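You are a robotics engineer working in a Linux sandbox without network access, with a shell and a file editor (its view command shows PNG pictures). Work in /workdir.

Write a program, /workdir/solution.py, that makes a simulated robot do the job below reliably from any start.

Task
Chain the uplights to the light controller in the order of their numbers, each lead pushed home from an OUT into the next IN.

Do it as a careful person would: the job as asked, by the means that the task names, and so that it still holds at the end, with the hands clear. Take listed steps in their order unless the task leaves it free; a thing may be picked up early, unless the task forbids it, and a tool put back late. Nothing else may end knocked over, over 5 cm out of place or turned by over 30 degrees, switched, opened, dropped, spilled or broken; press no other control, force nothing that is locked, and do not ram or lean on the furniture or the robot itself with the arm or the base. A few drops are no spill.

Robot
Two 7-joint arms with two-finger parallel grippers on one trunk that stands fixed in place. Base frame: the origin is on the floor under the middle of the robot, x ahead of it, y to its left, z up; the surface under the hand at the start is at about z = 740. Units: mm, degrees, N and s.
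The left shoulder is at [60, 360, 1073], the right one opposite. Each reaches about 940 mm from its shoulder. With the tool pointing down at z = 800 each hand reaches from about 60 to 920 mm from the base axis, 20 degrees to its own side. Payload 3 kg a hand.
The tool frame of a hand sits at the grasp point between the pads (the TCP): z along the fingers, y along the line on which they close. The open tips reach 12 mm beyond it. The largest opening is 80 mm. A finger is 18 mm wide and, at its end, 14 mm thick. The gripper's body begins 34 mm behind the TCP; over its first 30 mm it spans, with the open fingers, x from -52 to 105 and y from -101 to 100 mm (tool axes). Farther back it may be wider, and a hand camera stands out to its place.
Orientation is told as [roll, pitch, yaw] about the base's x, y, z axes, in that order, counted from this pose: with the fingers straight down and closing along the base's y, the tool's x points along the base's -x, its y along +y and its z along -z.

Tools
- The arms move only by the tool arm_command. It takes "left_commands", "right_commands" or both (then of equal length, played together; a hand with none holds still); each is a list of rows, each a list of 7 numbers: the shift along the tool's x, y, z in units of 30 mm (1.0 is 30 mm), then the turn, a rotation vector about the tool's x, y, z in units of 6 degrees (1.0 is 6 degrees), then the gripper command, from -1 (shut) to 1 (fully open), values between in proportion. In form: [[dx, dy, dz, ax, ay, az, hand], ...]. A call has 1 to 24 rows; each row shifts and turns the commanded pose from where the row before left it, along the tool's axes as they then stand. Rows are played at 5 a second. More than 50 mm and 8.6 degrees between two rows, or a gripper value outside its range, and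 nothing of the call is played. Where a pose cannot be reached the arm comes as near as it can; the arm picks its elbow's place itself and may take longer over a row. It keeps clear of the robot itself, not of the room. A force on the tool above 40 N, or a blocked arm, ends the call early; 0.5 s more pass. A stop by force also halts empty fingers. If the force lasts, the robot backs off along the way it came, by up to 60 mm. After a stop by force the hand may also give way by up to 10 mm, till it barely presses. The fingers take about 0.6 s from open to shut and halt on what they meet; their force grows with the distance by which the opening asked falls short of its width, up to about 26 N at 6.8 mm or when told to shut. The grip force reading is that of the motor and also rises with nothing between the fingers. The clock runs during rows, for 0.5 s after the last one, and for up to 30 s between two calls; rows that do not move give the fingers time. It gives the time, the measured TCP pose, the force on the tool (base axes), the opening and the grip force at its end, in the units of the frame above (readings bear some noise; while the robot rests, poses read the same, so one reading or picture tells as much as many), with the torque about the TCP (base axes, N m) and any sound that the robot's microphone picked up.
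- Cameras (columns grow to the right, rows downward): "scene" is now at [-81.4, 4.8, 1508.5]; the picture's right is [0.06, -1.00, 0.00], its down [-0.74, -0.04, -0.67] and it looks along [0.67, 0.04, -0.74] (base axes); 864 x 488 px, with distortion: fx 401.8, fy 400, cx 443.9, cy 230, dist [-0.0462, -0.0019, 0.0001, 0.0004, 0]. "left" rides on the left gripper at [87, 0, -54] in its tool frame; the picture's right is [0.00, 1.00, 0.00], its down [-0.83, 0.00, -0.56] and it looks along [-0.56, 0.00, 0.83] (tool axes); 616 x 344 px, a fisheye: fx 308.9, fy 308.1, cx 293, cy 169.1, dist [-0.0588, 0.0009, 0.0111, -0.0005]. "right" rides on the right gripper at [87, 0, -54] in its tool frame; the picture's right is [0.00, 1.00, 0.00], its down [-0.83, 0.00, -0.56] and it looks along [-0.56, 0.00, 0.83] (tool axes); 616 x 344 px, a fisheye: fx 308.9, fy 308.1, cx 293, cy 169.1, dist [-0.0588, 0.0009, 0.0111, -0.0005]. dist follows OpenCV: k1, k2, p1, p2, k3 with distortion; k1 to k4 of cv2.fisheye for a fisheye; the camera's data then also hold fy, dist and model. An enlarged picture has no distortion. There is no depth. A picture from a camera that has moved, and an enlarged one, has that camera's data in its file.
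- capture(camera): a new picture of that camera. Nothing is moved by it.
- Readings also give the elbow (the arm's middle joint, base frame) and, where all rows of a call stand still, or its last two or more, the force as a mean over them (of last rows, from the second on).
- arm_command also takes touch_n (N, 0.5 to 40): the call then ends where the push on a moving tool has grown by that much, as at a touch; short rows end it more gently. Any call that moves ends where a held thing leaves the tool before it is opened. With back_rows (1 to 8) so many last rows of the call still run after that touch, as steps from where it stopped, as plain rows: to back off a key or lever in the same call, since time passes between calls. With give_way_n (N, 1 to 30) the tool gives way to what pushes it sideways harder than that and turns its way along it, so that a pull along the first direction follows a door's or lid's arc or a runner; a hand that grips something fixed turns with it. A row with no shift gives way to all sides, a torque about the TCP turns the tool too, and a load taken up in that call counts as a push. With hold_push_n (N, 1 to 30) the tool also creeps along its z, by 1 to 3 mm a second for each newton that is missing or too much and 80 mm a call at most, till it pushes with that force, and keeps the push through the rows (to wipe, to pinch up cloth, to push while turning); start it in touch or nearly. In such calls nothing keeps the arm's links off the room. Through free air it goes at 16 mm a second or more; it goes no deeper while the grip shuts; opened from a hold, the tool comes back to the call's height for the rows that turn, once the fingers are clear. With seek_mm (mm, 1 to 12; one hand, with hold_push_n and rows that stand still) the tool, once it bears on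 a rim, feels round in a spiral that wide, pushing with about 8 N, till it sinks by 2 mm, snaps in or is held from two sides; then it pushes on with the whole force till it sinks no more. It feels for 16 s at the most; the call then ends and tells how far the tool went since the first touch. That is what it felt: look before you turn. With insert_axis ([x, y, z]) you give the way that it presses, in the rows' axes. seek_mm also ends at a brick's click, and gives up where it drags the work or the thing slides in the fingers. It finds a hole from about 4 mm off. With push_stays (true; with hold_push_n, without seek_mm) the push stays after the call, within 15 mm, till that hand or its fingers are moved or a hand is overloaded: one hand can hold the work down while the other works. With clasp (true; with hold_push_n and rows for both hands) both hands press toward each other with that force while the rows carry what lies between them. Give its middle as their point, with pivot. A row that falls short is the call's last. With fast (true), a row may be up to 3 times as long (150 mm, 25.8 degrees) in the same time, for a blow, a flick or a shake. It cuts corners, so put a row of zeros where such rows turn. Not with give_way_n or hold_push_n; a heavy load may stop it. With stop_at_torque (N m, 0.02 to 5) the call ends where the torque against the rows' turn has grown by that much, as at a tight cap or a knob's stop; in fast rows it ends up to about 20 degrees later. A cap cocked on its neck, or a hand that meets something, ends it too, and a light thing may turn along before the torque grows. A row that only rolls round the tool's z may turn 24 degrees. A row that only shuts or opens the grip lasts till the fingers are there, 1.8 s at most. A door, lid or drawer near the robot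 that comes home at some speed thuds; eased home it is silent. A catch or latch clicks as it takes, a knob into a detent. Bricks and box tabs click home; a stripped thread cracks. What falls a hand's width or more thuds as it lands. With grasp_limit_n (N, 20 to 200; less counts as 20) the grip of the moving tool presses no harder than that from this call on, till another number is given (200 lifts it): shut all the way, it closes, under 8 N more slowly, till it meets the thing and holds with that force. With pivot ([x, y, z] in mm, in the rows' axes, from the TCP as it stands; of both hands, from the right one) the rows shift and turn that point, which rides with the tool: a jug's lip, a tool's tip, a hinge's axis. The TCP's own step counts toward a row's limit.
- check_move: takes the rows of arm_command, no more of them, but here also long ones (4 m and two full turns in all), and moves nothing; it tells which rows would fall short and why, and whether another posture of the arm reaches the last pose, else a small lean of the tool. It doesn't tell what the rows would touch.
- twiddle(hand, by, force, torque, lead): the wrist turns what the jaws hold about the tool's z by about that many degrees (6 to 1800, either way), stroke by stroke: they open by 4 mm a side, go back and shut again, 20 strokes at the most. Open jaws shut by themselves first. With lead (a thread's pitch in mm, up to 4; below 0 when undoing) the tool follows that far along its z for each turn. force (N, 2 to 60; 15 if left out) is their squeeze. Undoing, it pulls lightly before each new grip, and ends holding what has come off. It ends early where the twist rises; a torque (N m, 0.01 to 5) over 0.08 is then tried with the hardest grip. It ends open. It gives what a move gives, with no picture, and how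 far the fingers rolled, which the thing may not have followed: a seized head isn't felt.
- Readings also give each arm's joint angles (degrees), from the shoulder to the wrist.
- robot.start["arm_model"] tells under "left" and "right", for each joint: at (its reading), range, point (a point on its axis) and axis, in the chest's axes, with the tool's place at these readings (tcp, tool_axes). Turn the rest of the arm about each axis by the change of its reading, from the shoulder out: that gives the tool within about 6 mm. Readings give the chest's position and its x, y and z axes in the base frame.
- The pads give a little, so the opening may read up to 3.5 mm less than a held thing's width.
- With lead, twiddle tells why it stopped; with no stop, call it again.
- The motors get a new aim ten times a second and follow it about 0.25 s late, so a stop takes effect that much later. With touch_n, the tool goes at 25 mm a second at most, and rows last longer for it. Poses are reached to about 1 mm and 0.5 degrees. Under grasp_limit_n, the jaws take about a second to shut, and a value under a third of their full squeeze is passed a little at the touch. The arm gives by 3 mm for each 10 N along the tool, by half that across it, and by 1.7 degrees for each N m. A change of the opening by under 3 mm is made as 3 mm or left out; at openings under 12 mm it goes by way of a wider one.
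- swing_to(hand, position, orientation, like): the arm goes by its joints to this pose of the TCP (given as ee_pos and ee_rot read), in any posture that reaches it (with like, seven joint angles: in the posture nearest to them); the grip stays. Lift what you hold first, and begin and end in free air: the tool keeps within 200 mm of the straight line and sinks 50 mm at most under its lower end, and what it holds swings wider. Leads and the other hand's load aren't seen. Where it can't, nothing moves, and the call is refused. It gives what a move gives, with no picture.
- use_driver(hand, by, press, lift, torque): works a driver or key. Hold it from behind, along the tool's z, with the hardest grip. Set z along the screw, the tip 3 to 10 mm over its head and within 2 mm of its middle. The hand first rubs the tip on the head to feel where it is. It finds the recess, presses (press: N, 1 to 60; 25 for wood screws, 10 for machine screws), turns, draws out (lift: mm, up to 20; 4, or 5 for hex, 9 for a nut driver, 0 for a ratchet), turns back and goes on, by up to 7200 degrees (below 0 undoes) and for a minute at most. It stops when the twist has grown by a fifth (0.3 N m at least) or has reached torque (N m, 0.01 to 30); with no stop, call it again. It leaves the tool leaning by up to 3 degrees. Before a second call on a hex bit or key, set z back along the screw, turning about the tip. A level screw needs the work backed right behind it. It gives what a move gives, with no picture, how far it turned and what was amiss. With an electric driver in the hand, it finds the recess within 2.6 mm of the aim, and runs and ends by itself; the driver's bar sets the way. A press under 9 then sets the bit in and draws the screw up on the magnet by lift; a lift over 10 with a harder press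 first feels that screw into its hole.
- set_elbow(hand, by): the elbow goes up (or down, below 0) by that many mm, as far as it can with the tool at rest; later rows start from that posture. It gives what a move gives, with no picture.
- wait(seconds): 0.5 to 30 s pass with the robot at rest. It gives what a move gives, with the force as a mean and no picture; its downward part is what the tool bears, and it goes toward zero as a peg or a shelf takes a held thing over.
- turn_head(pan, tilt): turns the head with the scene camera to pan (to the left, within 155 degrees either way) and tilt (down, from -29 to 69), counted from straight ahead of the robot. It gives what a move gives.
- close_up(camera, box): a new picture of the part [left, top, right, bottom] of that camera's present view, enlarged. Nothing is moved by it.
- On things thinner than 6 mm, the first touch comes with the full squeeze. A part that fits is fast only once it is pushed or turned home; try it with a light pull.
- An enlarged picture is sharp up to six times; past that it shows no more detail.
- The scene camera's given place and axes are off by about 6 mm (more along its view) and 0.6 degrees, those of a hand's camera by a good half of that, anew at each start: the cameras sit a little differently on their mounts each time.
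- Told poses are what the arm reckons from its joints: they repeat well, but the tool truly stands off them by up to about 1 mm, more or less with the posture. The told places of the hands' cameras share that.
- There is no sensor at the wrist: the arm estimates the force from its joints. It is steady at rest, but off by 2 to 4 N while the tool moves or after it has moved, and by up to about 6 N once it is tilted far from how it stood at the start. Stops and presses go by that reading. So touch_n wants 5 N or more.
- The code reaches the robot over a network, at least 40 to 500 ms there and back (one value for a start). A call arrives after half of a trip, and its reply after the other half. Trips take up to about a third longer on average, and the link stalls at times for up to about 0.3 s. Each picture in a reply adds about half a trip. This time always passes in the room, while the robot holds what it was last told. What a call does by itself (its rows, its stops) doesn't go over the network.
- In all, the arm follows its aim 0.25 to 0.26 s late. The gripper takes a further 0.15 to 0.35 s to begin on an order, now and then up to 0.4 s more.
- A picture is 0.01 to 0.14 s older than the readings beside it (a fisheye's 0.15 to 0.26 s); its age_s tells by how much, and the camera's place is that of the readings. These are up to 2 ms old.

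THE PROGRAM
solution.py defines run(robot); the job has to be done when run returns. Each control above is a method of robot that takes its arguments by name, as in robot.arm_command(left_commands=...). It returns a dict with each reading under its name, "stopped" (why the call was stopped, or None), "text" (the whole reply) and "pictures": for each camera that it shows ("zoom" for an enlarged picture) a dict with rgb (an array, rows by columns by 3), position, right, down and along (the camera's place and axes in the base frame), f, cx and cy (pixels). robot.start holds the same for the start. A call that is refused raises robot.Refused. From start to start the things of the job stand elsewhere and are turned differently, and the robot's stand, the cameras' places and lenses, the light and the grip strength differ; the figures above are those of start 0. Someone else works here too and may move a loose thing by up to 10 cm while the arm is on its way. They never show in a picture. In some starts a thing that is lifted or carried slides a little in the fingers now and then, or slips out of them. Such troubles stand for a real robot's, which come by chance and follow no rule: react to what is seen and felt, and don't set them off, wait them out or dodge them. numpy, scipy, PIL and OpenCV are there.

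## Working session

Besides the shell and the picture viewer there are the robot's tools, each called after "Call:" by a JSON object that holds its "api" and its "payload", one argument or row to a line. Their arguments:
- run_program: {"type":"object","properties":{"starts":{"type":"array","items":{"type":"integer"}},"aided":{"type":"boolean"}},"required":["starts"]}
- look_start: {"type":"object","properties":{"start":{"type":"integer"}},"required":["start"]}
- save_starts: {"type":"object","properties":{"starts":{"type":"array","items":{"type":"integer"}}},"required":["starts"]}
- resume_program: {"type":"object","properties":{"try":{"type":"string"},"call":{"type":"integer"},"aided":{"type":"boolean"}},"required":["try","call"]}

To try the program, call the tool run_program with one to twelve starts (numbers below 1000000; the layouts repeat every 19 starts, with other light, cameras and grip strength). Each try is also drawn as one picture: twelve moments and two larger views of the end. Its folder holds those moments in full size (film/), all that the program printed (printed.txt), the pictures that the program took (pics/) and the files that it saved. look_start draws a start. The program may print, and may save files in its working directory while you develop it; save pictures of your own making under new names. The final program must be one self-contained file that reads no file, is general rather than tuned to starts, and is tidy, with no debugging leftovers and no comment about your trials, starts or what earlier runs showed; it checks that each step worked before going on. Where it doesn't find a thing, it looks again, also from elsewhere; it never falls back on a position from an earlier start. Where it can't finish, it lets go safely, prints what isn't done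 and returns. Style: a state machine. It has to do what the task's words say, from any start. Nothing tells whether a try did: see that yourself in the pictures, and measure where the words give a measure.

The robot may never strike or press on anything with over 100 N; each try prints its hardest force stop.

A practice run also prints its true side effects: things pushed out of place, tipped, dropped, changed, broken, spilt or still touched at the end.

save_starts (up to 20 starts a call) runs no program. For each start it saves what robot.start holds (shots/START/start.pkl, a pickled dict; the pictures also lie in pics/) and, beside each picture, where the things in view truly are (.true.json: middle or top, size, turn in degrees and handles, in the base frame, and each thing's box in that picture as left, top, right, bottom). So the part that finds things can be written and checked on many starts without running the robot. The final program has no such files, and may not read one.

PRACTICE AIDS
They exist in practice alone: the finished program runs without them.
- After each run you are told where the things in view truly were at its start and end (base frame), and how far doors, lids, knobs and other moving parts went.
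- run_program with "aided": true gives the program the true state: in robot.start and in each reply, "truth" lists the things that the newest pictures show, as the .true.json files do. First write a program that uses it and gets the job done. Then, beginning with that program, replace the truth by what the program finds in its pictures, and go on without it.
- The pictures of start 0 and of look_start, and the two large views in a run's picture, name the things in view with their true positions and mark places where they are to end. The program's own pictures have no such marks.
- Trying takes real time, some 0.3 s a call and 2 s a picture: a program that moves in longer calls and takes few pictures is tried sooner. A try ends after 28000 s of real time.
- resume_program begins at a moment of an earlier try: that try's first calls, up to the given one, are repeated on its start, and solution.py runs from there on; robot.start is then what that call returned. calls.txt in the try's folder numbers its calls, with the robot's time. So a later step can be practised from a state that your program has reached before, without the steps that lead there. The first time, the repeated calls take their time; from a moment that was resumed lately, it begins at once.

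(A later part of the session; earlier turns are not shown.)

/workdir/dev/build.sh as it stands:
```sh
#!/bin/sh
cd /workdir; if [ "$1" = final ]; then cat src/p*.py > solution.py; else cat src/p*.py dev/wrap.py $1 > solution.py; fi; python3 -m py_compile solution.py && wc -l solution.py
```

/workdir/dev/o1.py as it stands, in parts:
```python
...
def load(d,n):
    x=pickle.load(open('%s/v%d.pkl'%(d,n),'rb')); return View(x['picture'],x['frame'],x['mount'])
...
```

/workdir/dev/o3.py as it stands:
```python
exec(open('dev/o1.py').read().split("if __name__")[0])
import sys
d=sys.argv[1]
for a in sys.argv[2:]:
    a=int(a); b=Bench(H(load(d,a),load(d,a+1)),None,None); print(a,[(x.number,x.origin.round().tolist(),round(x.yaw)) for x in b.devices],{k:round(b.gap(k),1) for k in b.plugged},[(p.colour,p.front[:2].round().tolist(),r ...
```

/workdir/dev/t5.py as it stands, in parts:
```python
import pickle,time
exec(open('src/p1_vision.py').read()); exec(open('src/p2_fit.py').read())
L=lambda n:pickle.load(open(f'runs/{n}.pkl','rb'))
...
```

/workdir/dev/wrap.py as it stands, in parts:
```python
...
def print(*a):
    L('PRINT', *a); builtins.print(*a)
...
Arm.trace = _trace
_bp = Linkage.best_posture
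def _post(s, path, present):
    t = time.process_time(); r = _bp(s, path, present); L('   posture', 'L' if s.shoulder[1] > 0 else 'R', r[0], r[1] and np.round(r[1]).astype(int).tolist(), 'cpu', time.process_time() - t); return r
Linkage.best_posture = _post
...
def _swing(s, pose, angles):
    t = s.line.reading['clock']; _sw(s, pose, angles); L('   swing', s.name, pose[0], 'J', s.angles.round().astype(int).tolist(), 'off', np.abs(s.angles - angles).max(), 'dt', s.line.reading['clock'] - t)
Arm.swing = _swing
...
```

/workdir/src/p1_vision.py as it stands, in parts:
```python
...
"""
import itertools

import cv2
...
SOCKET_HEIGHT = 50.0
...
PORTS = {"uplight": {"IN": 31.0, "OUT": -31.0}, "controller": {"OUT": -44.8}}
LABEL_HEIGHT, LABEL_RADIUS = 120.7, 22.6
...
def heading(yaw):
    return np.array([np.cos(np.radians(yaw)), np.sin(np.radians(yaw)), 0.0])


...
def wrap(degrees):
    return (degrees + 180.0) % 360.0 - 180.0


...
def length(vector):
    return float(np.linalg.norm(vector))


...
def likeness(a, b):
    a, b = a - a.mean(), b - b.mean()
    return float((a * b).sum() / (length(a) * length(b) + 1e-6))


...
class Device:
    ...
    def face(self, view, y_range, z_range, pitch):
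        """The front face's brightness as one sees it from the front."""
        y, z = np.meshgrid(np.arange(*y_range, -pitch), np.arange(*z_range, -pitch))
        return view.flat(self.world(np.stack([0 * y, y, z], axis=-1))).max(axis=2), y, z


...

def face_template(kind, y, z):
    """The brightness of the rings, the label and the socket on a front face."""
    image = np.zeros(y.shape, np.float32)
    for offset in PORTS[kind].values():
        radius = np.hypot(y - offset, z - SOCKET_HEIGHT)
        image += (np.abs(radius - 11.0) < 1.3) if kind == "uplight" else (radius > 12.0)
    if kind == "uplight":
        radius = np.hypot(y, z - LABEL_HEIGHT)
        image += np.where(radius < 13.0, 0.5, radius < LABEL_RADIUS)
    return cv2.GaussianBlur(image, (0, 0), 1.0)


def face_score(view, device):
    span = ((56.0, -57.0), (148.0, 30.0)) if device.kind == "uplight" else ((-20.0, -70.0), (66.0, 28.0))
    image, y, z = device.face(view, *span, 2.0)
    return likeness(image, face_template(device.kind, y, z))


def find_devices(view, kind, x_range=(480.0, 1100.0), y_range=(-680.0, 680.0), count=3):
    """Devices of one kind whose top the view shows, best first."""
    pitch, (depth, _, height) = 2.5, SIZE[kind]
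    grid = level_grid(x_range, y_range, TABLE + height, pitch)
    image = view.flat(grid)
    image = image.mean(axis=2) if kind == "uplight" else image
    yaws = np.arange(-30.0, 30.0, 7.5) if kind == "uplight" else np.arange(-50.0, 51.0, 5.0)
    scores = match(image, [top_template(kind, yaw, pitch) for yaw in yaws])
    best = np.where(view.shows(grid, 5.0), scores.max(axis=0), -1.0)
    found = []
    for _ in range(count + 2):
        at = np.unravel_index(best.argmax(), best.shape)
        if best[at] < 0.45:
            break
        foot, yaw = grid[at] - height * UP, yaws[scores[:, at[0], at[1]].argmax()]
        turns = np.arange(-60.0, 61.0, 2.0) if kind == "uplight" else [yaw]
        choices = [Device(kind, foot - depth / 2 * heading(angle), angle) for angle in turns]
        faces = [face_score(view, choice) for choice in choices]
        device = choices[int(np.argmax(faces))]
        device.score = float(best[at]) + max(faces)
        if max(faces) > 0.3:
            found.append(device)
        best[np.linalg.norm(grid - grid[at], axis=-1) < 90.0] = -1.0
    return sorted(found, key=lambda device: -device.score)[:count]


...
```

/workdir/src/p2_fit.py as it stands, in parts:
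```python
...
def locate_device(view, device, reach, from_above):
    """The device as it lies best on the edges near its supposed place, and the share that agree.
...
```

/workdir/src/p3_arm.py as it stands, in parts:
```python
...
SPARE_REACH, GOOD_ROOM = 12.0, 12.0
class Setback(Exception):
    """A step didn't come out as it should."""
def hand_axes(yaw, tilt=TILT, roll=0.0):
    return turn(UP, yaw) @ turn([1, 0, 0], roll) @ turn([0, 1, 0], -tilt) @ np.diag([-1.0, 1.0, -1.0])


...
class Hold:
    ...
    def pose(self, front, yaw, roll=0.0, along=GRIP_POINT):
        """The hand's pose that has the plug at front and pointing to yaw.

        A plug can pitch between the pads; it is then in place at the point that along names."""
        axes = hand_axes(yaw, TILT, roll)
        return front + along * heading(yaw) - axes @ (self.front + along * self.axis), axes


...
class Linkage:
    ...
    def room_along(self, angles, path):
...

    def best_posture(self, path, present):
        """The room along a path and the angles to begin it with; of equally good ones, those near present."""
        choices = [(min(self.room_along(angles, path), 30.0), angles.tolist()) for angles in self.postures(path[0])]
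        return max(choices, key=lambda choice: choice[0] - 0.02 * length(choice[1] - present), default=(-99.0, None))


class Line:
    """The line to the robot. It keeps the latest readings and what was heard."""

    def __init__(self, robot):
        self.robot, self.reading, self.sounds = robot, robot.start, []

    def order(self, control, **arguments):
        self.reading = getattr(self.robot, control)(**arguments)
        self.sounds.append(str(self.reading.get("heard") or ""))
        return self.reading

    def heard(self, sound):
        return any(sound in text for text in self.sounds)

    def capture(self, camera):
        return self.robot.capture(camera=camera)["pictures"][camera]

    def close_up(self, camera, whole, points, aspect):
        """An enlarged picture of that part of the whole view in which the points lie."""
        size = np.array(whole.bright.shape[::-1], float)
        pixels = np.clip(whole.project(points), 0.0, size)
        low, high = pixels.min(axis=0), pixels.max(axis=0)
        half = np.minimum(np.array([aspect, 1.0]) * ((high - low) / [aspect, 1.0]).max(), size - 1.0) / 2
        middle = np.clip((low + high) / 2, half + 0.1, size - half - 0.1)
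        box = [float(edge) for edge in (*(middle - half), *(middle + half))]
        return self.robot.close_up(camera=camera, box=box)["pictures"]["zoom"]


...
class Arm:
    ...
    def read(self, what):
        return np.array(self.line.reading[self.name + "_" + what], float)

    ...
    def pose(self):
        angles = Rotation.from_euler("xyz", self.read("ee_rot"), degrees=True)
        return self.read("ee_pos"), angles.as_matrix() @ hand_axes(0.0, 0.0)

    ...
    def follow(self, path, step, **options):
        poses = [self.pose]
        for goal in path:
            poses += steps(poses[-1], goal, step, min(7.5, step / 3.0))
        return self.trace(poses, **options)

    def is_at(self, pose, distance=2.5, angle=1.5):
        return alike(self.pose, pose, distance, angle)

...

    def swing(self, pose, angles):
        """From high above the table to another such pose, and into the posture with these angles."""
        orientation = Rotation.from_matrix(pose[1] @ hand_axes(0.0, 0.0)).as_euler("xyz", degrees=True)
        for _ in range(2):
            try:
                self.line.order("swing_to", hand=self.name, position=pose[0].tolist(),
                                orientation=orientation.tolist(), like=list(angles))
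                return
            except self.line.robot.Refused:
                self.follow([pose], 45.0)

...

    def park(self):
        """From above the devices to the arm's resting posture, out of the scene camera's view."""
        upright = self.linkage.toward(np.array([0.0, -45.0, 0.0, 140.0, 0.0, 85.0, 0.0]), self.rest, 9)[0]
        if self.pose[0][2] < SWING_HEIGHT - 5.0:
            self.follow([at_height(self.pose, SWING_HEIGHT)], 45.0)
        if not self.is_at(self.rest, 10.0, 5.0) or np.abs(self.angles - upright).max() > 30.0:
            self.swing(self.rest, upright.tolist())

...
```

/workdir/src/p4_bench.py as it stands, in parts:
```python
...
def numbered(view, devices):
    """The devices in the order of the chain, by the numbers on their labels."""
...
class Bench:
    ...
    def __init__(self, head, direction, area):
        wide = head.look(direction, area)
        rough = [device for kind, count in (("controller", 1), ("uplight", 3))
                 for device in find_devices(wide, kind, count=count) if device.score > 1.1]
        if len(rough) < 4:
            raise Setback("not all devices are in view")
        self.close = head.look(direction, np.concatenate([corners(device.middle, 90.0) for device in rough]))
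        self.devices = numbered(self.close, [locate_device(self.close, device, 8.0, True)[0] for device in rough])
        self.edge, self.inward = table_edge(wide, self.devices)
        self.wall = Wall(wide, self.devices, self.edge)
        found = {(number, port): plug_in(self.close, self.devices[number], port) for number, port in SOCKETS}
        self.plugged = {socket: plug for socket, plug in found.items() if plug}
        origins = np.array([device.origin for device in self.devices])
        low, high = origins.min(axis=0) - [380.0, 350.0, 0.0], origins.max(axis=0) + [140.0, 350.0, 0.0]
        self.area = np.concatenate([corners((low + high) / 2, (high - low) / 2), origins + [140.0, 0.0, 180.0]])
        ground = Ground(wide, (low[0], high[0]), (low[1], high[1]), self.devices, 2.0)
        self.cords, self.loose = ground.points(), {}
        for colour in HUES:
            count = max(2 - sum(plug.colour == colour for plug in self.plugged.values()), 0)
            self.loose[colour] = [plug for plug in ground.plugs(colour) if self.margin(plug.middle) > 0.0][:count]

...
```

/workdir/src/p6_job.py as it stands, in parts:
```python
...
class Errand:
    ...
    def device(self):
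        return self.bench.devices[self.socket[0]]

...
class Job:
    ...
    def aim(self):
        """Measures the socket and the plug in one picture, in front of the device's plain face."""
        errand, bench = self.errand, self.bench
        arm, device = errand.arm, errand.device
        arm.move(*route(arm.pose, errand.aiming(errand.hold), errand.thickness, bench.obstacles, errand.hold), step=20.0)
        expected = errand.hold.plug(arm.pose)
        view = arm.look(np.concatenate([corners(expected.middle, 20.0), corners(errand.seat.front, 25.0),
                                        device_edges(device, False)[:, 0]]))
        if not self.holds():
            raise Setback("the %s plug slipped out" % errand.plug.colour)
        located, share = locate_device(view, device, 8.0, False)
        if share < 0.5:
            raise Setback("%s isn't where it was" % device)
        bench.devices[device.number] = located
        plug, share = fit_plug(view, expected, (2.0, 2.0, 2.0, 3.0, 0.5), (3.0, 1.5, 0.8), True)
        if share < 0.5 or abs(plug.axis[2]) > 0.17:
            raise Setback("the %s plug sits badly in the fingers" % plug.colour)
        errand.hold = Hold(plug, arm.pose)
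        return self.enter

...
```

View /workdir/runs/019_start0/film.png

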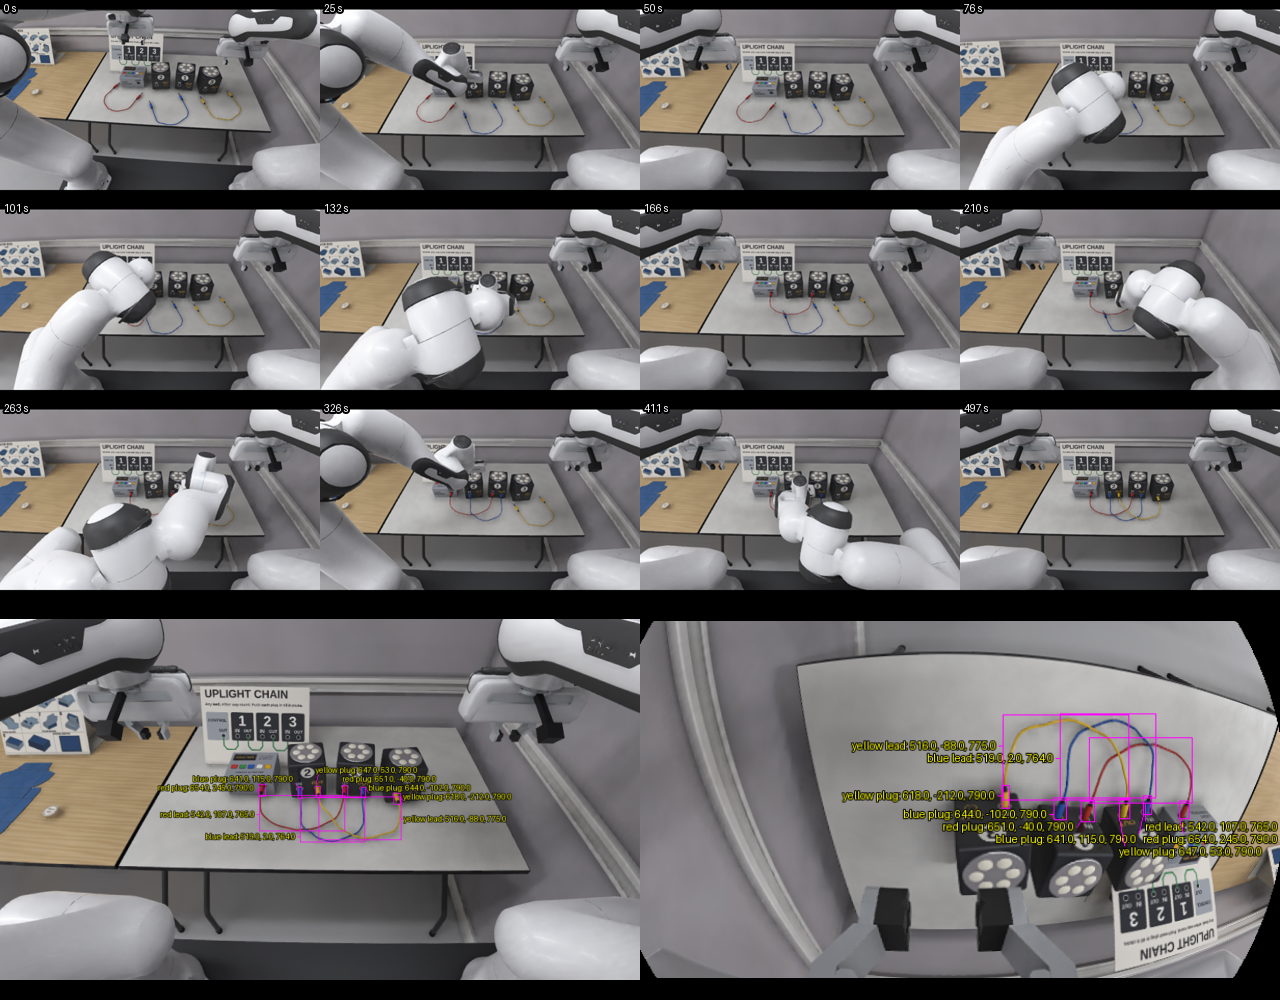

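```bash
cd /workdir && cat > dev/lg.sh <<'E'
#!/bin/sh
# lg.sh DIR from to : compact log
grep -v '^   view\|^   loose\|^   edge.*plugged \[\]' /workdir/runs/$1/log.txt | sed 's/tilt 90//g; s/| prior.*//; s/ cpu .*//; s/ score [0-9.]*//; s/the force on the tool changed by as much as was asked.*/touch/; s/  */ /g' | cut -c1-190 | sed -n "${2:-1},${3:-9999}p"
E
chmod +x dev/lg.sh; dev/lg.sh 019_start0 186 | grep -v 'devices\|swing' | head -75; echo; dev/lg.sh 019_start6 1 56; grep view runs/019_start6/log.txt | tr '\n' ' ' | cut -c1-300
```

```text
== inspect #201 t 367.00 right (2, 'OUT') yellow J [2, -43, 4, 138, 3, 85, 4] op 23.60
 fit_plug [ 500.9 -170.8 747.3] 2.90 share 0.84 moved [ 0.5 1.2 -0.0] pitch -0.00 dyaw 2.90 err [-0.1 -0.2 -0.7] yaw -0.1 
 best_grasp [ 474.0 -172.2 747.3] 2.90 28.00 14.60 cost 0.00 gap 38.23 clear 13.80
 shifting False lifting 4 place [ 469.4 -172.4 756.5]
== take #204 t 377.80 right (2, 'OUT') yellow J [117, 45, -103, 131, 45, 80, -11] op 23.60
== aim #210 t 388.20 right (2, 'OUT') yellow J [124, 59, -69, 152, 115, 30, -43] op 13.60
 locate_device uplight [653.1 84.9 739.0] 6.85 share 0.59 moved [ 1.7 -0.5 -1.3] -0.02 err [2.1 0.4] yaw -0.2
 fit_plug [573.2 30.0 851.7] 6.79 share 0.88 moved [ 0.9 -0.5 -0.6] pitch -0.07 dyaw 0.04 err [ 0.3 0.2 -0.3] yaw -0.2 
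== enter #213 t 392.20 right (2, 'OUT') yellow J [112, 66, -69, 120, 84, 33, -12] op 13.60
 roll_and_twist 0.00 12.00 clear 12.58
 ! arm_command #217 stopped in row 11 (right hand): touch
 #217 d 11.43 off [0.4 0.5] F [-0.1 -0.4 0.3] err [ 0.4 0.5 -0.6] yaw -0.1 | err [2.1 0.4] yaw -0.2
== push #217 t 399.60 right (2, 'OUT') yellow J [97, 75, -62, 104, 85, 32, -10] op 13.60
 #218 d 13.47 off [0.1 0.6] F [0.2 0.1 0.1] err [ 0.5 0.4 -0.6] yaw 0.0 | err [2.1 0.4] yaw -0.2
 #219 d 15.91 off [0.2 0.2] F [ 5.6 -1.7 -1.9] err [ 0.8 -0.2 -1. ] yaw 0.0 tilt 91 | err [2.1 0.4] yaw -0.2
 #220 d 17.28 off [-0.2 0.5] F [ 8.4 -0.3 -1.7] err [ 1.3 0.6 -0.7] yaw 0.3 tilt 91 | err [2.1 0.4] yaw -0.2
 #221 d 18.36 off [-0.4 0.7] F [ 8.9 -0.8 -1.9] err [ 1.4 0.5 -0.5] yaw 0.2 | err [2.1 0.4] yaw -0.2
 #222 d 19.24 off [-0.2 0.9] F [ 9.9 -2.1 -4.9] err [ 1.3 0.8 -0.4] yaw -0.8 | err [2.1 0.4] yaw -0.2
 #223 d 20.12 off [-0.4 0.8] F [ 7.4 -0.4 0.6] err [ 2. -0.5 -0.5] yaw 0.1 | err [2.1 0.4] yaw -0.2
 #224 d 22.57 off [-0.3 0.7] F [10.2 -3.3 -2.5] err [ 2.5 -0.1 -0.5] yaw 0.3 | err [2.1 0.4] yaw -0.2
 #225 d 24.49 off [-0.4 0.8] F [ 6.4 -2.8 -1.9] err [ 2.4 0.1 -0.4] yaw 0.3 | err [2.1 0.4] yaw -0.2
 #226 d 26.18 off [-0.4 0.9] F [ 6.7 -6.4 -1.1] err [ 2.1 0.4 -0.3] yaw 0.4 | err [2.1 0.4] yaw -0.2
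 #227 d 28.03 off [-0.2 0.8] F [ 7.3 -5.4 -0.8] err [ 3. 0.7 -0.4] yaw 0.4 | err [2.1 0.4] yaw -0.2
 ! arm_command #228 None snap
 #228 d 30.02 off [-0.5 0.6] F [ 6.4 -5.5 -3.4] err [ 2.9 -0.3 -0.6] yaw -0.7 tilt 91 | err [2.1 0.4] yaw -0.2
== let_go #228 t 423.70 right (2, 'OUT') yellow J [87, 65, -51, 101, 70, 23, -7] op 13.90
== survey #230 t 427.80
 edge [361.6 20.6 740.2] wall -578.52 plugged [((0, 'OUT'), 'red', 0.84, 0.6), ((1, 'IN'), 'red', 0.88, 1.3), ((1, 'OUT'), 'blue', 0.88, 1.4), ((2, 'IN'), 'blue', 0.88, 0.9), ((2, 'OUT'), 'y
== plan #234 t 432.50
 roll_and_twist 0.00 12.00 clear 40.02
 posture R 18.18 [97, 40, -88, 117, 51, 76, 40]
== inspect #234 t 432.50 right (3, 'IN') yellow J [2, -43, 4, 138, 3, 85, 4] op 23.90
 fit_plug [ 584.7 -175.3 747.3] -50.89 share 1.00 moved [-0.6 -0.1 -0.0] pitch -0.00 dyaw 1.61 err [ 0.1 0.3 -0.7] yaw -179.9 
 best_grasp [ 567.8 -154.5 747.3] -30.89 28.00 14.60 cost 2.00 gap 18.36 clear 13.80
 shifting False lifting 2 place [ 564.8 -150.9 756.5]
 posture R 21.63 [96, 54, -94, 116, 62, 86, 34]
== take #238 t 445.30 right (3, 'IN') yellow J [96, 52, -93, 116, 60, 84, 35] op 23.90
== aim #243 t 453.40 right (3, 'IN') yellow J [111, 75, -70, 133, 83, 38, 17] op 13.60
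 locate_device uplight [ 630.9 -242.4 738.2] 5.66 share 0.89 moved [ 2.1 0.1 -2.1] 0.10 err [ 2.1 -0.2] yaw -0.3
 fit_plug [ 541.4 -206.9 850.6] 5.83 share 0.84 moved [ 1.4 -0.6 -1.2] pitch -0.51 dyaw 0.69 err [ 0.4 -0.7 -1.3] yaw 179.8 
== enter #246 t 456.20 right (3, 'IN') yellow J [113, 66, -77, 147, 111, 42, -51] op 13.60
 roll_and_twist 0.00 12.00 clear 38.43
 ! arm_command #249 stopped in row 11 (right hand): touch
 #249 d 10.37 off [-0.4 -0.0] F [-2.9 0.2 -1.2] err [ 0.4 -0.5 -1.1] yaw 178.9 tilt 91 | err [ 2.1 -0.2] yaw -0.3
== push #249 t 462.60 right (3, 'IN') yellow J [97, 73, -68, 133, 117, 43, -54] op 13.60
 #250 d 12.18 off [-0.3 -0.0] F [ 2.2 -0.9 0.4] err [ 0.2 -0.1 -1.2] yaw 179.1 tilt 91 | err [ 2.1 -0.2] yaw -0.3
 #251 d 15.25 off [-0.1 0.2] F [1.7 1.0 1.6] err [ 0.3 0.3 -2. ] yaw 179.8 tilt 91 | err [ 2.1 -0.2] yaw -0.3
 #252 d 17.09 off [0.0 0.8] F [8.1 1.0 0.0] err [ 1. -0.5 -1.3] yaw 179.9 | err [ 2.1 -0.2] yaw -0.3
 #253 d 18.17 off [-0.2 0.7] F [11.1 -1.4 -0.6] err [ 1.1 -0.5 -1.5] yaw -179.8 tilt 91 | err [ 2.1 -0.2] yaw -0.3
 #254 d 18.58 off [0.3 0.7] F [ 7.2 -1.1 -1.7] err [ 1.5 -0. -1.4] yaw -180.0 tilt 91 | err [ 2.1 -0.2] yaw -0.3
 #255 d 21.19 off [-0.1 0.6] F [ 9.5 -0.8 -2.1] err [ 2.2 -0.3 -1.5] yaw 180.0 tilt 91 | err [ 2.1 -0.2] yaw -0.3
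 #256 d 23.33 off [-0.2 0.8] F [ 6.4 -2.1 -1.4] err [ 2.3 -0.1 -1.3] yaw -179.7 tilt 91 | err [ 2.1 -0.2] yaw -0.3
 #257 d 25.76 off [0.1 0.7] F [ 8.5 0.4 -1.9] err [ 2.7 0.3 -1.4] yaw -180.0 tilt 91 | err [ 2.1 -0.2] yaw -0.3
 #258 d 27.40 off [0.3 0.9] F [ 7.3 -1.0 -3.0] op 13.40 err [ 2.3 -0.3 -1.2] yaw -179.9 tilt 91 | err [ 2.1 -0.2] yaw -0.3
 ! arm_command #259 None snap
 #259 d 30.41 off [0.1 0.6] F [ 9.8 -2.9 -3.5] err [ 3.3 -0.3 -0.5] yaw -179.8 tilt 91 | err [ 2.1 -0.2] yaw -0.3
== let_go #259 t 484.70 right (3, 'IN') yellow J [93, 72, -67, 129, 115, 41, -55] op 13.60
== survey #261 t 488.50
 edge [361.6 20.6 740.2] wall -578.51 plugged [((0, 'OUT'), 'red', 0.84, 0.7), ((1, 'IN'), 'red', 0.88, 1.3), ((1, 'OUT'), 'blue', 0.88, 1.3), ((2, 'IN'), 'blue', 0.89, 0.9), ((2, 'OUT'), 'y
== plan #265 t 493.80
== report #265 t 493.80
real 1580.65

== survey #0 t 0.00
 swing left [ 380.0 340.0 1200.0] J [1, -44, 2, 139, 1, 85, 2] off 0.28 dt 1.40
 swing right [ 380.0 -340.0 1200.0] J [1, -44, 2, 139, 1, 85, 2] off 0.26 dt 2.50
 devices 0:[739, 386] 6.6 () 1:[719, 44] 6.2 () 2:[702, 215] -1.5 () 3:[781, -108] -23.7 ()
== calibrate #5 t 5.20
 locate_device uplight [690.7 196.4 740.7] -1.61 share 0.52 moved [ 3.3 -1.9 0.7] 0.39 err [-2.8 -3.3] yaw -0.6
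 calibrate_hand [-6.37, 1.9, 6.68, -0.07, -0.02, -0.25] [692.9 199.1 740.7] -1.34 0.97 err [-0.7 -0.4] yaw -0.3
 swing left [ 380.0 340.0 1200.0] J [1, -44, 2, 139, 1, 85, 2] off 0.38 dt 2.50
 locate_device uplight [ 774.4 -119.9 739.4] -23.42 share 0.83 moved [ 4.5 1.8 -0.6] -1.42 err [-0.3 -2.8] yaw -0.4
 calibrate_hand [0.78, 3.64, -3.13, -0.08, 0.24, -0.08] [ 774.5 -115.6 739.4] -23.50 0.91 err [-0.2 1.5] yaw -0.5
 swing right [ 380.0 -207.6 1200.0] J [6, -39, 14, 134, 9, 83, 16] off 0.44 dt 2.40
 calibrate_head [13.34, 2.34, 18.9, -0.03, -0.11, -0.46] 0.99
== survey #33 t 55.20
 devices 0:[726, 365] 7.2 () 1:[712, 32] 7.1 () 2:[694, 199] -1.2 () 3:[774, -115] -23.4 ()
== plan #35 t 55.20
 roll_and_twist -42.00 4.50 clear 3.98
 posture L 29.76 [-109, -61, 79, 126, 52, 87, -55]
== inspect #35 t 55.20 left (0, 'OUT') red J [1, -44, 2, 139, 1, 85, 2] op 80.00
 swing left [ 513.6 484.5 1010.0] J [-108, -56, 80, 127, 48, 83, -53] off 4.60 dt 10.00
 fit_plug [547.2 484.0 747.3] -6.37 share 0.84 moved [ 0.7 0.2 -0.0] pitch -0.00 dyaw 1.13 err [0.2 0.8 0.3] yaw -0.4 
 best_grasp [520.5 487.0 747.3] -6.37 28.00 14.60 cost 0.00 gap 99.00 clear 13.80
 shifting False lifting 2 place [515.9 487.5 756.5]
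== take #38 t 66.20 left (0, 'OUT') red J [-108, -56, 80, 127, 48, 84, -53] op 80.00
== aim #43 t 75.70 left (0, 'OUT') red J [-112, -51, 105, 150, 117, 51, -103] op 13.80
 locate_device controller [725.6 365.7 739.4] 7.20 share 1.00 moved [-0.2 0.4 -0.6] 0.02 err [-1. 0.5] yaw 0.2
 fit_plug [637.0 377.9 811.9] 6.37 share 0.86 moved [-1.4 -0.5 -0.1] pitch 0.47 dyaw -0.23 err [ 0. 0.1 -0.1] yaw 0.4 
== enter #46 t 79.20 left (0, 'OUT') red J [-108, -56, 116, 131, 111, 32, -67] op 13.80
 roll_and_twist -42.00 4.50 clear 3.85
 #50 d 11.94 off [-0.1 0.2] F [ 6.4 0.5 -1.7] err [-0.7 0.1 -0.5] yaw 1.1 | err [-1. 0.5] yaw 0.2
== push #50 t 88.20 left (0, 'OUT') red J [-130, -54, 126, 120, 124, 64, -65] op 13.80
 #51 d 15.43 off [0.2 0.3] F [ 1.1 0.2 -1.3] err [-0.3 -0.3 -0.2] yaw 1.0 | err [-1. 0.5] yaw 0.2
 #52 d 17.50 off [0.2 0.3] F [ 4.1 1.9 -1.4] err [-0.2 -0.1 -0.2] yaw 0.8 | err [-1. 0.5] yaw 0.2
 #53 d 19.09 off [-0.0 0.1] F [11.6 0.9 -2.8] err [-0.6 -0.1 -0.5] yaw 0.9 | err [-1. 0.5] yaw 0.2
 #54 d 20.46 off [0.1 0.2] F [ 6.2 2.1 -3.3] err [0.8 0.1 0.7] yaw 0.9 tilt 91 | err [-1. 0.5] yaw 0.2
 #55 d 20.82 off [0.1 0.4] F [10.7 -0.0 -1.4] err [ 1.1 0.1 -0.2] yaw 1.0 tilt 91 | err [-1. 0.5] yaw 0.2
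 #56 d 21.39 off [-0.0 0.4] F [11.7 0.5 -4.5] err [ 0.7 0. -0.2] yaw 0.7 tilt 91 | err [-1. 0.5] yaw 0.2
 #57 d 23.18 off [0.3 0.5] F [10.1 -0.2 -3.4] err [ 1.5 0.5 -0.1] yaw 0.9 tilt 91 | err [-1. 0.5] yaw 0.2
 #58 d 24.25 off [-0.1 0.4] F [ 9.2 1.8 -6.4] err [ 1.6 0.3 -0.2] yaw 1.0 tilt 91 | err [-1. 0.5] yaw 0.2
 #59 d 25.46 off [0.1 0.4] F [11.8 1.7 -5.4] err [ 0.7 -0.3 -0.2] yaw 0.8 tilt 91 | err [-1. 0.5] yaw 0.2
 #60 d 26.76 off [-0.0 0.4] F [ 8.5 3.3 -6.2] err [ 1. -0.3 -0.1] yaw 0.9 tilt 91 | err [-1. 0.5] yaw 0.2
 #61 d 28.36 off [-0.1 0.6] F [12.7 0.4 -6.3] err [ 1.6 -0.2 -0. ] yaw 0.9 tilt 91 | err [-1. 0.5] yaw 0.2
 #62 d 29.57 off [-0.1 0.7] F [ 3.9 0.8 -2.7] err [0.8 0. 0.1] yaw 0.9 tilt 91 | err [-1. 0.5] yaw 0.2
 ! arm_command #63 None snap
 #63 d 31.61 off [ 0.0 -0.0] F [10.7 0.5 -5.3] err [ 0.9 0.4 -0.5] yaw 0.8 tilt 91 | err [-1. 0.5] yaw 0.2
== let_go #63 t 118.20 left (0, 'OUT') red J [-133, -55, 128, 116, 122, 63, -64] op 13.80
== survey #65 t 122.60
 swing left [ 380.0 340.0 1200.0] J [1, -43, 2, 138, 1, 85, 2] off 0.21 dt 4.00
PRINT Setback in survey: not all devices are in view
== recover #68 t 127.70
== survey #68 t 127.70
PRINT Setback in survey: not all devices are in view
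== recover #71 t 132.10
== survey #71 t 132.10
PRINT Setback in survey: not all devices are in view
== recover #74 t 136.40
== survey #74 t 136.40
   view 1    view 2    view 3    view 4    view 5    view 6    view 7    view 8    view 9    view 10    view 11    view 12    view 13    view 14    view 15 PRINT Setback in survey: not all devices are in view    view 16    view 17 PRINT Setback in survey: not all devices are in view    view 18    vi
```

```bash
cd /workdir && cp -r src /tmp/src_019 && cat > dev/o4.py <<'E'
exec(open('dev/o1.py').read().split("if __name__")[0])
import sys
for n in sys.argv[2:]:
    v=load(sys.argv[1],int(n))
    print(n,[(k[0],d.origin[:2].round().tolist(),d.yaw,round(d.score,2),round(face_score(v,d),2)) for k,c in(('controller',1),('uplight',3)) for d in find_devices(v,k,count=c)])
E
python3 dev/o4.py runs/019_start6 11 15 16 17; python3 -c "
import cv2,numpy as np
cv2.imwrite('/workdir/v/a.png',np.vstack([cv2.imread('/workdir/runs/019_start6/v%d.jpg'%n) for n in (15,12)]))"
```

```text
11 [('c', [725.0, 369.0], np.float64(5.0), 1.62, 0.72), ('u', [690.0, 198.0], np.float64(0.0), 1.5, 0.67), ('u', [708.0, 33.0], np.float64(6.0), 1.5, 0.68), ('u', [770.0, -115.0], np.float64(-24.0), 1.41, 0.73)]
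15 [('u', [690.0, 198.0], np.float64(0.0), 1.51, 0.67), ('u', [708.0, 33.0], np.float64(6.0), 1.49, 0.68), ('u', [770.0, -115.0], np.float64(-24.0), 1.41, 0.73)]
16 [('u', [708.0, 34.0], np.float64(8.0), 1.63, 0.8), ('u', [688.0, 200.0], np.float64(0.0), 1.55, 0.71), ('u', [768.0, -112.0], np.float64(-24.0), 1.43, 0.75)]
17 [('u', [706.0, 34.0], np.float64(8.0), 1.48, 0.66), ('u', [688.0, 200.0], np.float64(-2.0), 1.46, 0.63), ('u', [767.0, -114.0], np.float64(-22.0), 1.37, 0.69)]
```

View /workdir/v/a.png

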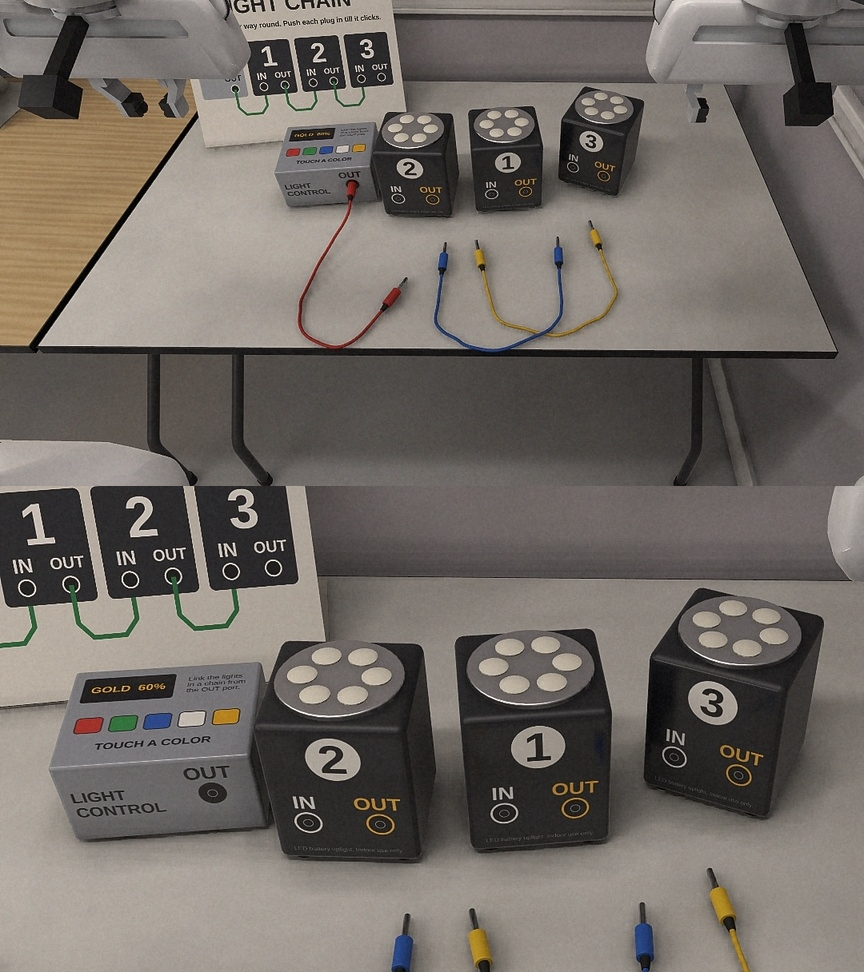

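```bash
cd /workdir
python3 - <<'E'
def rep(a,b):
    global s
    assert s.count(a)==1,(s.count(a),a); s=s.replace(a,b)
s=open('src/p1_vision.py').read()
a=s.index('def face_template'); b=s.index('def find_devices')
s=s[:a]+'''def face_score(view, uplight):
    """How much an uplight's front shows its rings and its label where they should be."""
    image, y, z = uplight.face(view, (56.0, -57.0), (148.0, 30.0), 2.0)
    radius = np.hypot(y, z - LABEL_HEIGHT)
    template = np.where(radius < 13.0, 0.5, radius < LABEL_RADIUS)
    for offset in PORTS["uplight"].values():
        template += np.abs(np.hypot(y - offset, z - SOCKET_HEIGHT) - 11.0) < 1.3
    return likeness(image, cv2.GaussianBlur(template, (0, 0), 1.0))


'''+s[b:]
a=s.index('        turns = np.arange(-60.0, 61.0'); b=s.index('        best[np.linalg.norm(grid - grid[at], axis=-1) < 90.0]')
s=s[:a]+'''        turns = np.arange(-60.0, 61.0, 2.0) if kind == "uplight" else [yaw]
        choices = [Device(kind, foot - depth / 2 * heading(angle), float(angle)) for angle in turns]
        for choice in choices:
            choice.score = min(best[at], face_score(view, choice)) if kind == "uplight" else best[at] - 0.25
        found += [device for device in [max(choices, key=lambda choice: choice.score)] if device.score > 0.35]
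'''+s[b:]
open('src/p1_vision.py','w').write(s)
s=open('src/p4_bench.py').read()
rep('''                 for device in find_devices(wide, kind, count=count) if device.score > 1.1]''','''                 for device in find_devices(wide, kind, count=count)]''')
rep('''        self.devices = numbered(self.close, [locate_device(self.close, device, 8.0, True)[0] for device in rough])
''','''        located, shares = zip(*[locate_device(self.close, device, 8.0, True) for device in rough])
        if min(shares) < 0.5:
            raise Setback("not all devices can be made out")
        self.devices = numbered(self.close, located)
''')
open('src/p4_bench.py','w').write(s)

s=open('src/p3_arm.py').read()
a=s.index('    def best_posture(self'); b=s.index('class Line:')
s=s[:a]+'''    def best_postures(self, path, present):
        """The most room that a path can have, and a few unlike postures to begin it in, the best first."""
        choices = [(min(self.room_along(angles, path), 30.0), angles) for angles in self.postures(path[0])]
        choices.sort(key=lambda choice: 0.02 * length(choice[1] - present) - choice[0])
        best = []
        for room, angles in choices:
            if room > min(choices[0][0] - 1.0, 5.0) and all(length(angles - other) > 45.0 for other in best):
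                best.append(angles)
        return choices[0][0] if choices else -99.0, best[:4]


'''+s[b:]
a=s.index('    def swing(self'); b=s.index('    def park(self')
s=s[:a]+'''    def swing(self, pose, postures):
        """From high above the table to another such pose, in the first of the postures that the arm can get into."""
        orientation = Rotation.from_matrix(pose[1] @ hand_axes(0.0, 0.0)).as_euler("xyz", degrees=True)
        for _ in range(2):
            for angles in postures:
                with contextlib.suppress(self.line.robot.Refused):
                    self.line.order("swing_to", hand=self.name, position=pose[0].tolist(),
                                    orientation=orientation.tolist(), like=angles.tolist())
                    return
            if self.is_at(pose):
                return
            self.follow([pose], 45.0)

    def prepare(self, path):
        """High above the table: changes the posture if the arm wouldn't follow a path well in this one."""
        path = [self.pose] + path
        room = self.linkage.room_along(self.angles, path)
        if room < GOOD_ROOM / 2:
            better, postures = self.linkage.best_postures(path, self.angles)
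            if better > room + 4.0:
                self.swing(self.pose, postures)

'''+s[b:]
rep("self.swing(self.rest, upright.tolist())","self.swing(self.rest, [upright])")
rep("if not self.is_at(self.rest, 10.0, 5.0) or","if not self.is_at(self.rest, 30.0, 5.0) or")
open('src/p3_arm.py','w').write(s)
s=open('src/p1_vision.py').read(); rep("import itertools\n","import contextlib\nimport itertools\n"); open('src/p1_vision.py','w').write(s)
s=open('src/p6_job.py').read()
s=s.replace('best_posture(','best_postures(').replace('.posture','.postures')
rep('''        located, share = locate_device(view, device, 8.0, False)
        if share < 0.5:''','''        located, share = locate_device(view, device, 8.0, False)
        if share < 0.4:''')
open('src/p6_job.py','w').write(s)
s=open('dev/wrap.py').read()
s=s.replace('Linkage.best_posture','Linkage.best_postures').replace("r[1] and np.round(r[1]).astype(int).tolist()","len(r[1])").replace("'off', np.abs(s.angles - angles).max()","'off', [int(np.abs(s.angles - a).max()) for a in angles]")
open('dev/wrap.py','w').write(s)
E
cat > dev/o4.py <<'E'
exec(open('dev/o1.py').read().split("if __name__")[0])
import sys
for n in sys.argv[2:]:
    v=load(sys.argv[1],int(n))
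    print(n,[(k[0],d.origin[:2].round().tolist(),d.yaw,round(float(d.score),2)) for k,c in(('controller',2),('uplight',4)) for d in find_devices(v,k,count=c)])
E
python3 dev/o4.py runs/019_start6 3 7 15 16; n=$(grep view runs/019_start0/log.txt | tail -2 | head -1 | awk '{print $2}'); python3 dev/o4.py runs/019_start0 3 7 $n; python3 dev/o3.py runs/019_start0 $n; python3 - <<'E'
exec(open('/workdir/dev/o1.py').read().split("if __name__")[0])
import glob
n=len(glob.glob('runs/019_start0/v*.pkl'))
v=load('runs/019_start0',n-1); c=load('runs/019_start0',n)
print([locate_device(c,d,8.,True)[1] for k,m in(('controller',1),('uplight',3)) for d in find_devices(v,k,count=m)])
E
```

```text
3 [('c', [725.0, 369.0], 5.0, 0.63), ('c', [606.0, 55.0], -10.0, 0.38), ('u', [688.0, 197.0], -2.0, 0.74)]
7 [('c', [627.0, -24.0], -20.0, 0.41), ('c', [691.0, -188.0], -10.0, 0.39), ('u', [771.0, -118.0], -26.0, 0.49), ('u', [711.0, 22.0], 10.0, 0.47)]
15 [('c', [725.0, 369.0], 5.0, 0.65), ('c', [574.0, -150.0], -10.0, 0.45), ('u', [770.0, -115.0], -24.0, 0.68), ('u', [708.0, 33.0], 6.0, 0.68), ('u', [690.0, 198.0], 0.0, 0.67), ('u', [805.0, -42.0], 4.0, 0.4)]
16 [('c', [725.0, 369.0], 5.0, 0.65), ('c', [571.0, -145.0], -10.0, 0.45), ('u', [708.0, 34.0], 8.0, 0.8), ('u', [688.0, 200.0], 0.0, 0.71), ('u', [769.0, -110.0], -26.0, 0.69), ('u', [800.0, -42.0], 4.0, 0.4)]
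3 [('c', [665.0, 292.0], 0.0, 0.59), ('u', [651.0, 86.0], 8.0, 0.6), ('u', [656.0, -64.0], -10.0, 0.59), ('u', [993.0, 173.0], 34.0, 0.46)]
7 [('c', [525.0, -27.0], -15.0, 0.37), ('c', [438.0, -54.0], 45.0, 0.36), ('u', [653.0, 83.0], 4.0, 0.6), ('u', [628.0, -246.0], 10.0, 0.49)]
41 [('c', [662.0, 292.0], 0.0, 0.65), ('c', [456.0, -258.0], -10.0, 0.44), ('u', [628.0, -242.0], 6.0, 0.74), ('u', [653.0, -71.0], -4.0, 0.71), ('u', [648.0, 86.0], 6.0, 0.66)]
41 [(0, [661.0, 291.0, 740.0], 0), (1, [656.0, -72.0, 740.0], -5), (2, [652.0, 85.0, 740.0], 7), (3, [629.0, -243.0, 740.0], 6)] {(0, 'OUT'): 0.7, (1, 'IN'): 1.3, (1, 'OUT'): 1.3, (2, 'IN'): 0.9, (2, 'OUT'): 2.2, (3, 'IN'): 1.3} []
[0.8258928571428571, 0.9461538461538461, 0.8961538461538462, 0.8769230769230769]
```

```bash
cd /workdir && dev/build.sh
```

```text
1641 solution.py
```

Call:
{"api": "run_program", "payload": {
  "starts": [6,4],
  "aided": true
}}

```text
start 6: the program ran to its end; ended at 346 s after 180 calls; force stops 0; side effects: up tipped; picture: runs/020_start6/film.png
truly, at the start (base frame, mm): red lead middle [403.0, 395.0, 737.0]; red plug middle [540.0, 484.0, 747.0], turned -96.0 degrees; red plug middle [517.0, 278.0, 747.0], turned -96.0 degrees; blue lead middle [470.0, 40.0, 744.0]; blue plug middle [590.0, 141.0, 747.0], turned -89.0 degrees; blue plug middle [605.0, -57.0, 747.0], turned -89.0 degrees; yellow lead middle [499.0, -52.0, 743.0]; yellow plug middle [597.0, 80.0, 747.0], turned -77.0 degrees; yellow plug middle [648.0, -124.0, 747.0], turned -78.0 degrees; uplight middle [774.0, 40.0, 819.0], turned -83.0 degrees; uplight middle [832.0, -142.0, 819.0], turned -113.0 degrees; uplight middle [756.0, 198.0, 819.0], turned -91.0 degrees
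truly, at the end (base frame, mm): red lead middle [605.0, 117.0, 888.0]; red plug middle [704.0, 268.0, 790.0], turned -60.0 degrees; red plug middle [611.0, 10.0, 874.0], turned -59.0 degrees; blue lead middle [557.0, -23.0, 864.0]; blue plug middle [610.0, 71.0, 748.0], turned -48.0 degrees; blue plug middle [653.0, -35.0, 872.0], turned -45.0 degrees; yellow lead middle [499.0, -50.0, 743.0]; yellow plug middle [595.0, 87.0, 747.0], turned -74.0 degrees; yellow plug middle [648.0, -124.0, 748.0], turned -78.0 degrees
Setback in survey: not all devices are in view
Setback in survey: not all devices are in view
Setback in survey: not all devices are in view
Setback in survey: not all devices are in view
Setback in survey: not all devices are in view
Setback in survey: not all devices are in view
Setback in survey: not all devices are in view
Setback in survey: not all devices are in view
Setback in survey: not all devices are in view
Setback in survey: not all devices are in view
Setback in survey: not all devices are in view
Setback in survey: not all devices are in view
Setback in survey: not all devices are in view
Setback in survey: not all devices are in view
Setback in survey: not all devices are in view
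Not done: no plug is home in the IN of uplight 2.
Not done: no plug is home in the OUT of uplight 2.
Not done: no plug is home in the IN of uplight 3.

start 4: the program ran to its end; ended at 667 s after 324 calls; force stops 0; side effects: none; picture: runs/020_start4/film.png
truly, at the start (base frame, mm): red lead middle [477.0, 185.0, 743.0]; red plug middle [564.0, 324.0, 747.0], turned -72.0 degrees; red plug middle [630.0, 125.0, 747.0], turned -72.0 degrees; blue lead middle [476.0, -170.0, 744.0]; blue plug middle [614.0, -79.0, 747.0], turned -96.0 degrees; blue plug middle [591.0, -289.0, 748.0], turned -96.0 degrees; yellow lead middle [530.0, -351.0, 743.0]; yellow plug middle [683.0, -289.0, 747.0], turned -108.0 degrees; yellow plug middle [619.0, -489.0, 747.0], turned -108.0 degrees; light controller middle [786.0, 178.0, 785.0], turned -94.0 degrees; uplight middle [807.0, -1.0, 819.0], turned -87.0 degrees; uplight middle [850.0, -334.0, 819.0], turned -94.0 degrees; uplight middle [772.0, -153.0, 819.0], turned -99.0 degrees
truly, at the end (base frame, mm): red lead middle [535.0, 141.0, 778.0]; red plug middle [631.0, 185.0, 790.0], turned -110.0 degrees; red plug middle [657.0, -19.0, 790.0], turned -135.0 degrees; blue lead middle [554.0, 108.0, 768.0]; blue plug middle [559.0, 83.0, 754.0], turned 144.0 degrees; blue plug middle [614.0, -64.0, 790.0], turned -136.0 degrees; yellow lead middle [530.0, -351.0, 743.0]; yellow plug middle [682.0, -289.0, 747.0], turned -108.0 degrees; yellow plug middle [619.0, -489.0, 747.0], turned -108.0 degrees
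Setback in inspect: there is no room for the blue plug
Setback in inspect: there is no room for the blue plug
Setback in inspect: there is no room for the blue plug
Setback in inspect: there is no room for the blue plug
Setback in inspect: there is no room for the blue plug
Setback in inspect: there is no room for the blue plug
Setback in inspect: there is no room for the blue plug
Setback in let_go: 1.17 is not a number from -1 to 1
Setback in inspect: 1.17 is not a number from -1 to 1
Setback in let_go: 1.17 is not a number from -1 to 1
Setback in inspect: 1.17 is not a number from -1 to 1
Setback in let_go: 1.17 is not a number from -1 to 1
Setback in inspect: 1.17 is not a number from -1 to 1
Setback in let_go: 1.17 is not a number from -1 to 1
Setback in inspect: 1.17 is not a number from -1 to 1
Setback in let_go: 1.17 is not a number from -1 to 1
Not done: no plug is home in the IN of uplight 2.
Not done: no plug is home in the OUT of uplight 2.
Not done: no plug is home in the IN of uplight 3.
```

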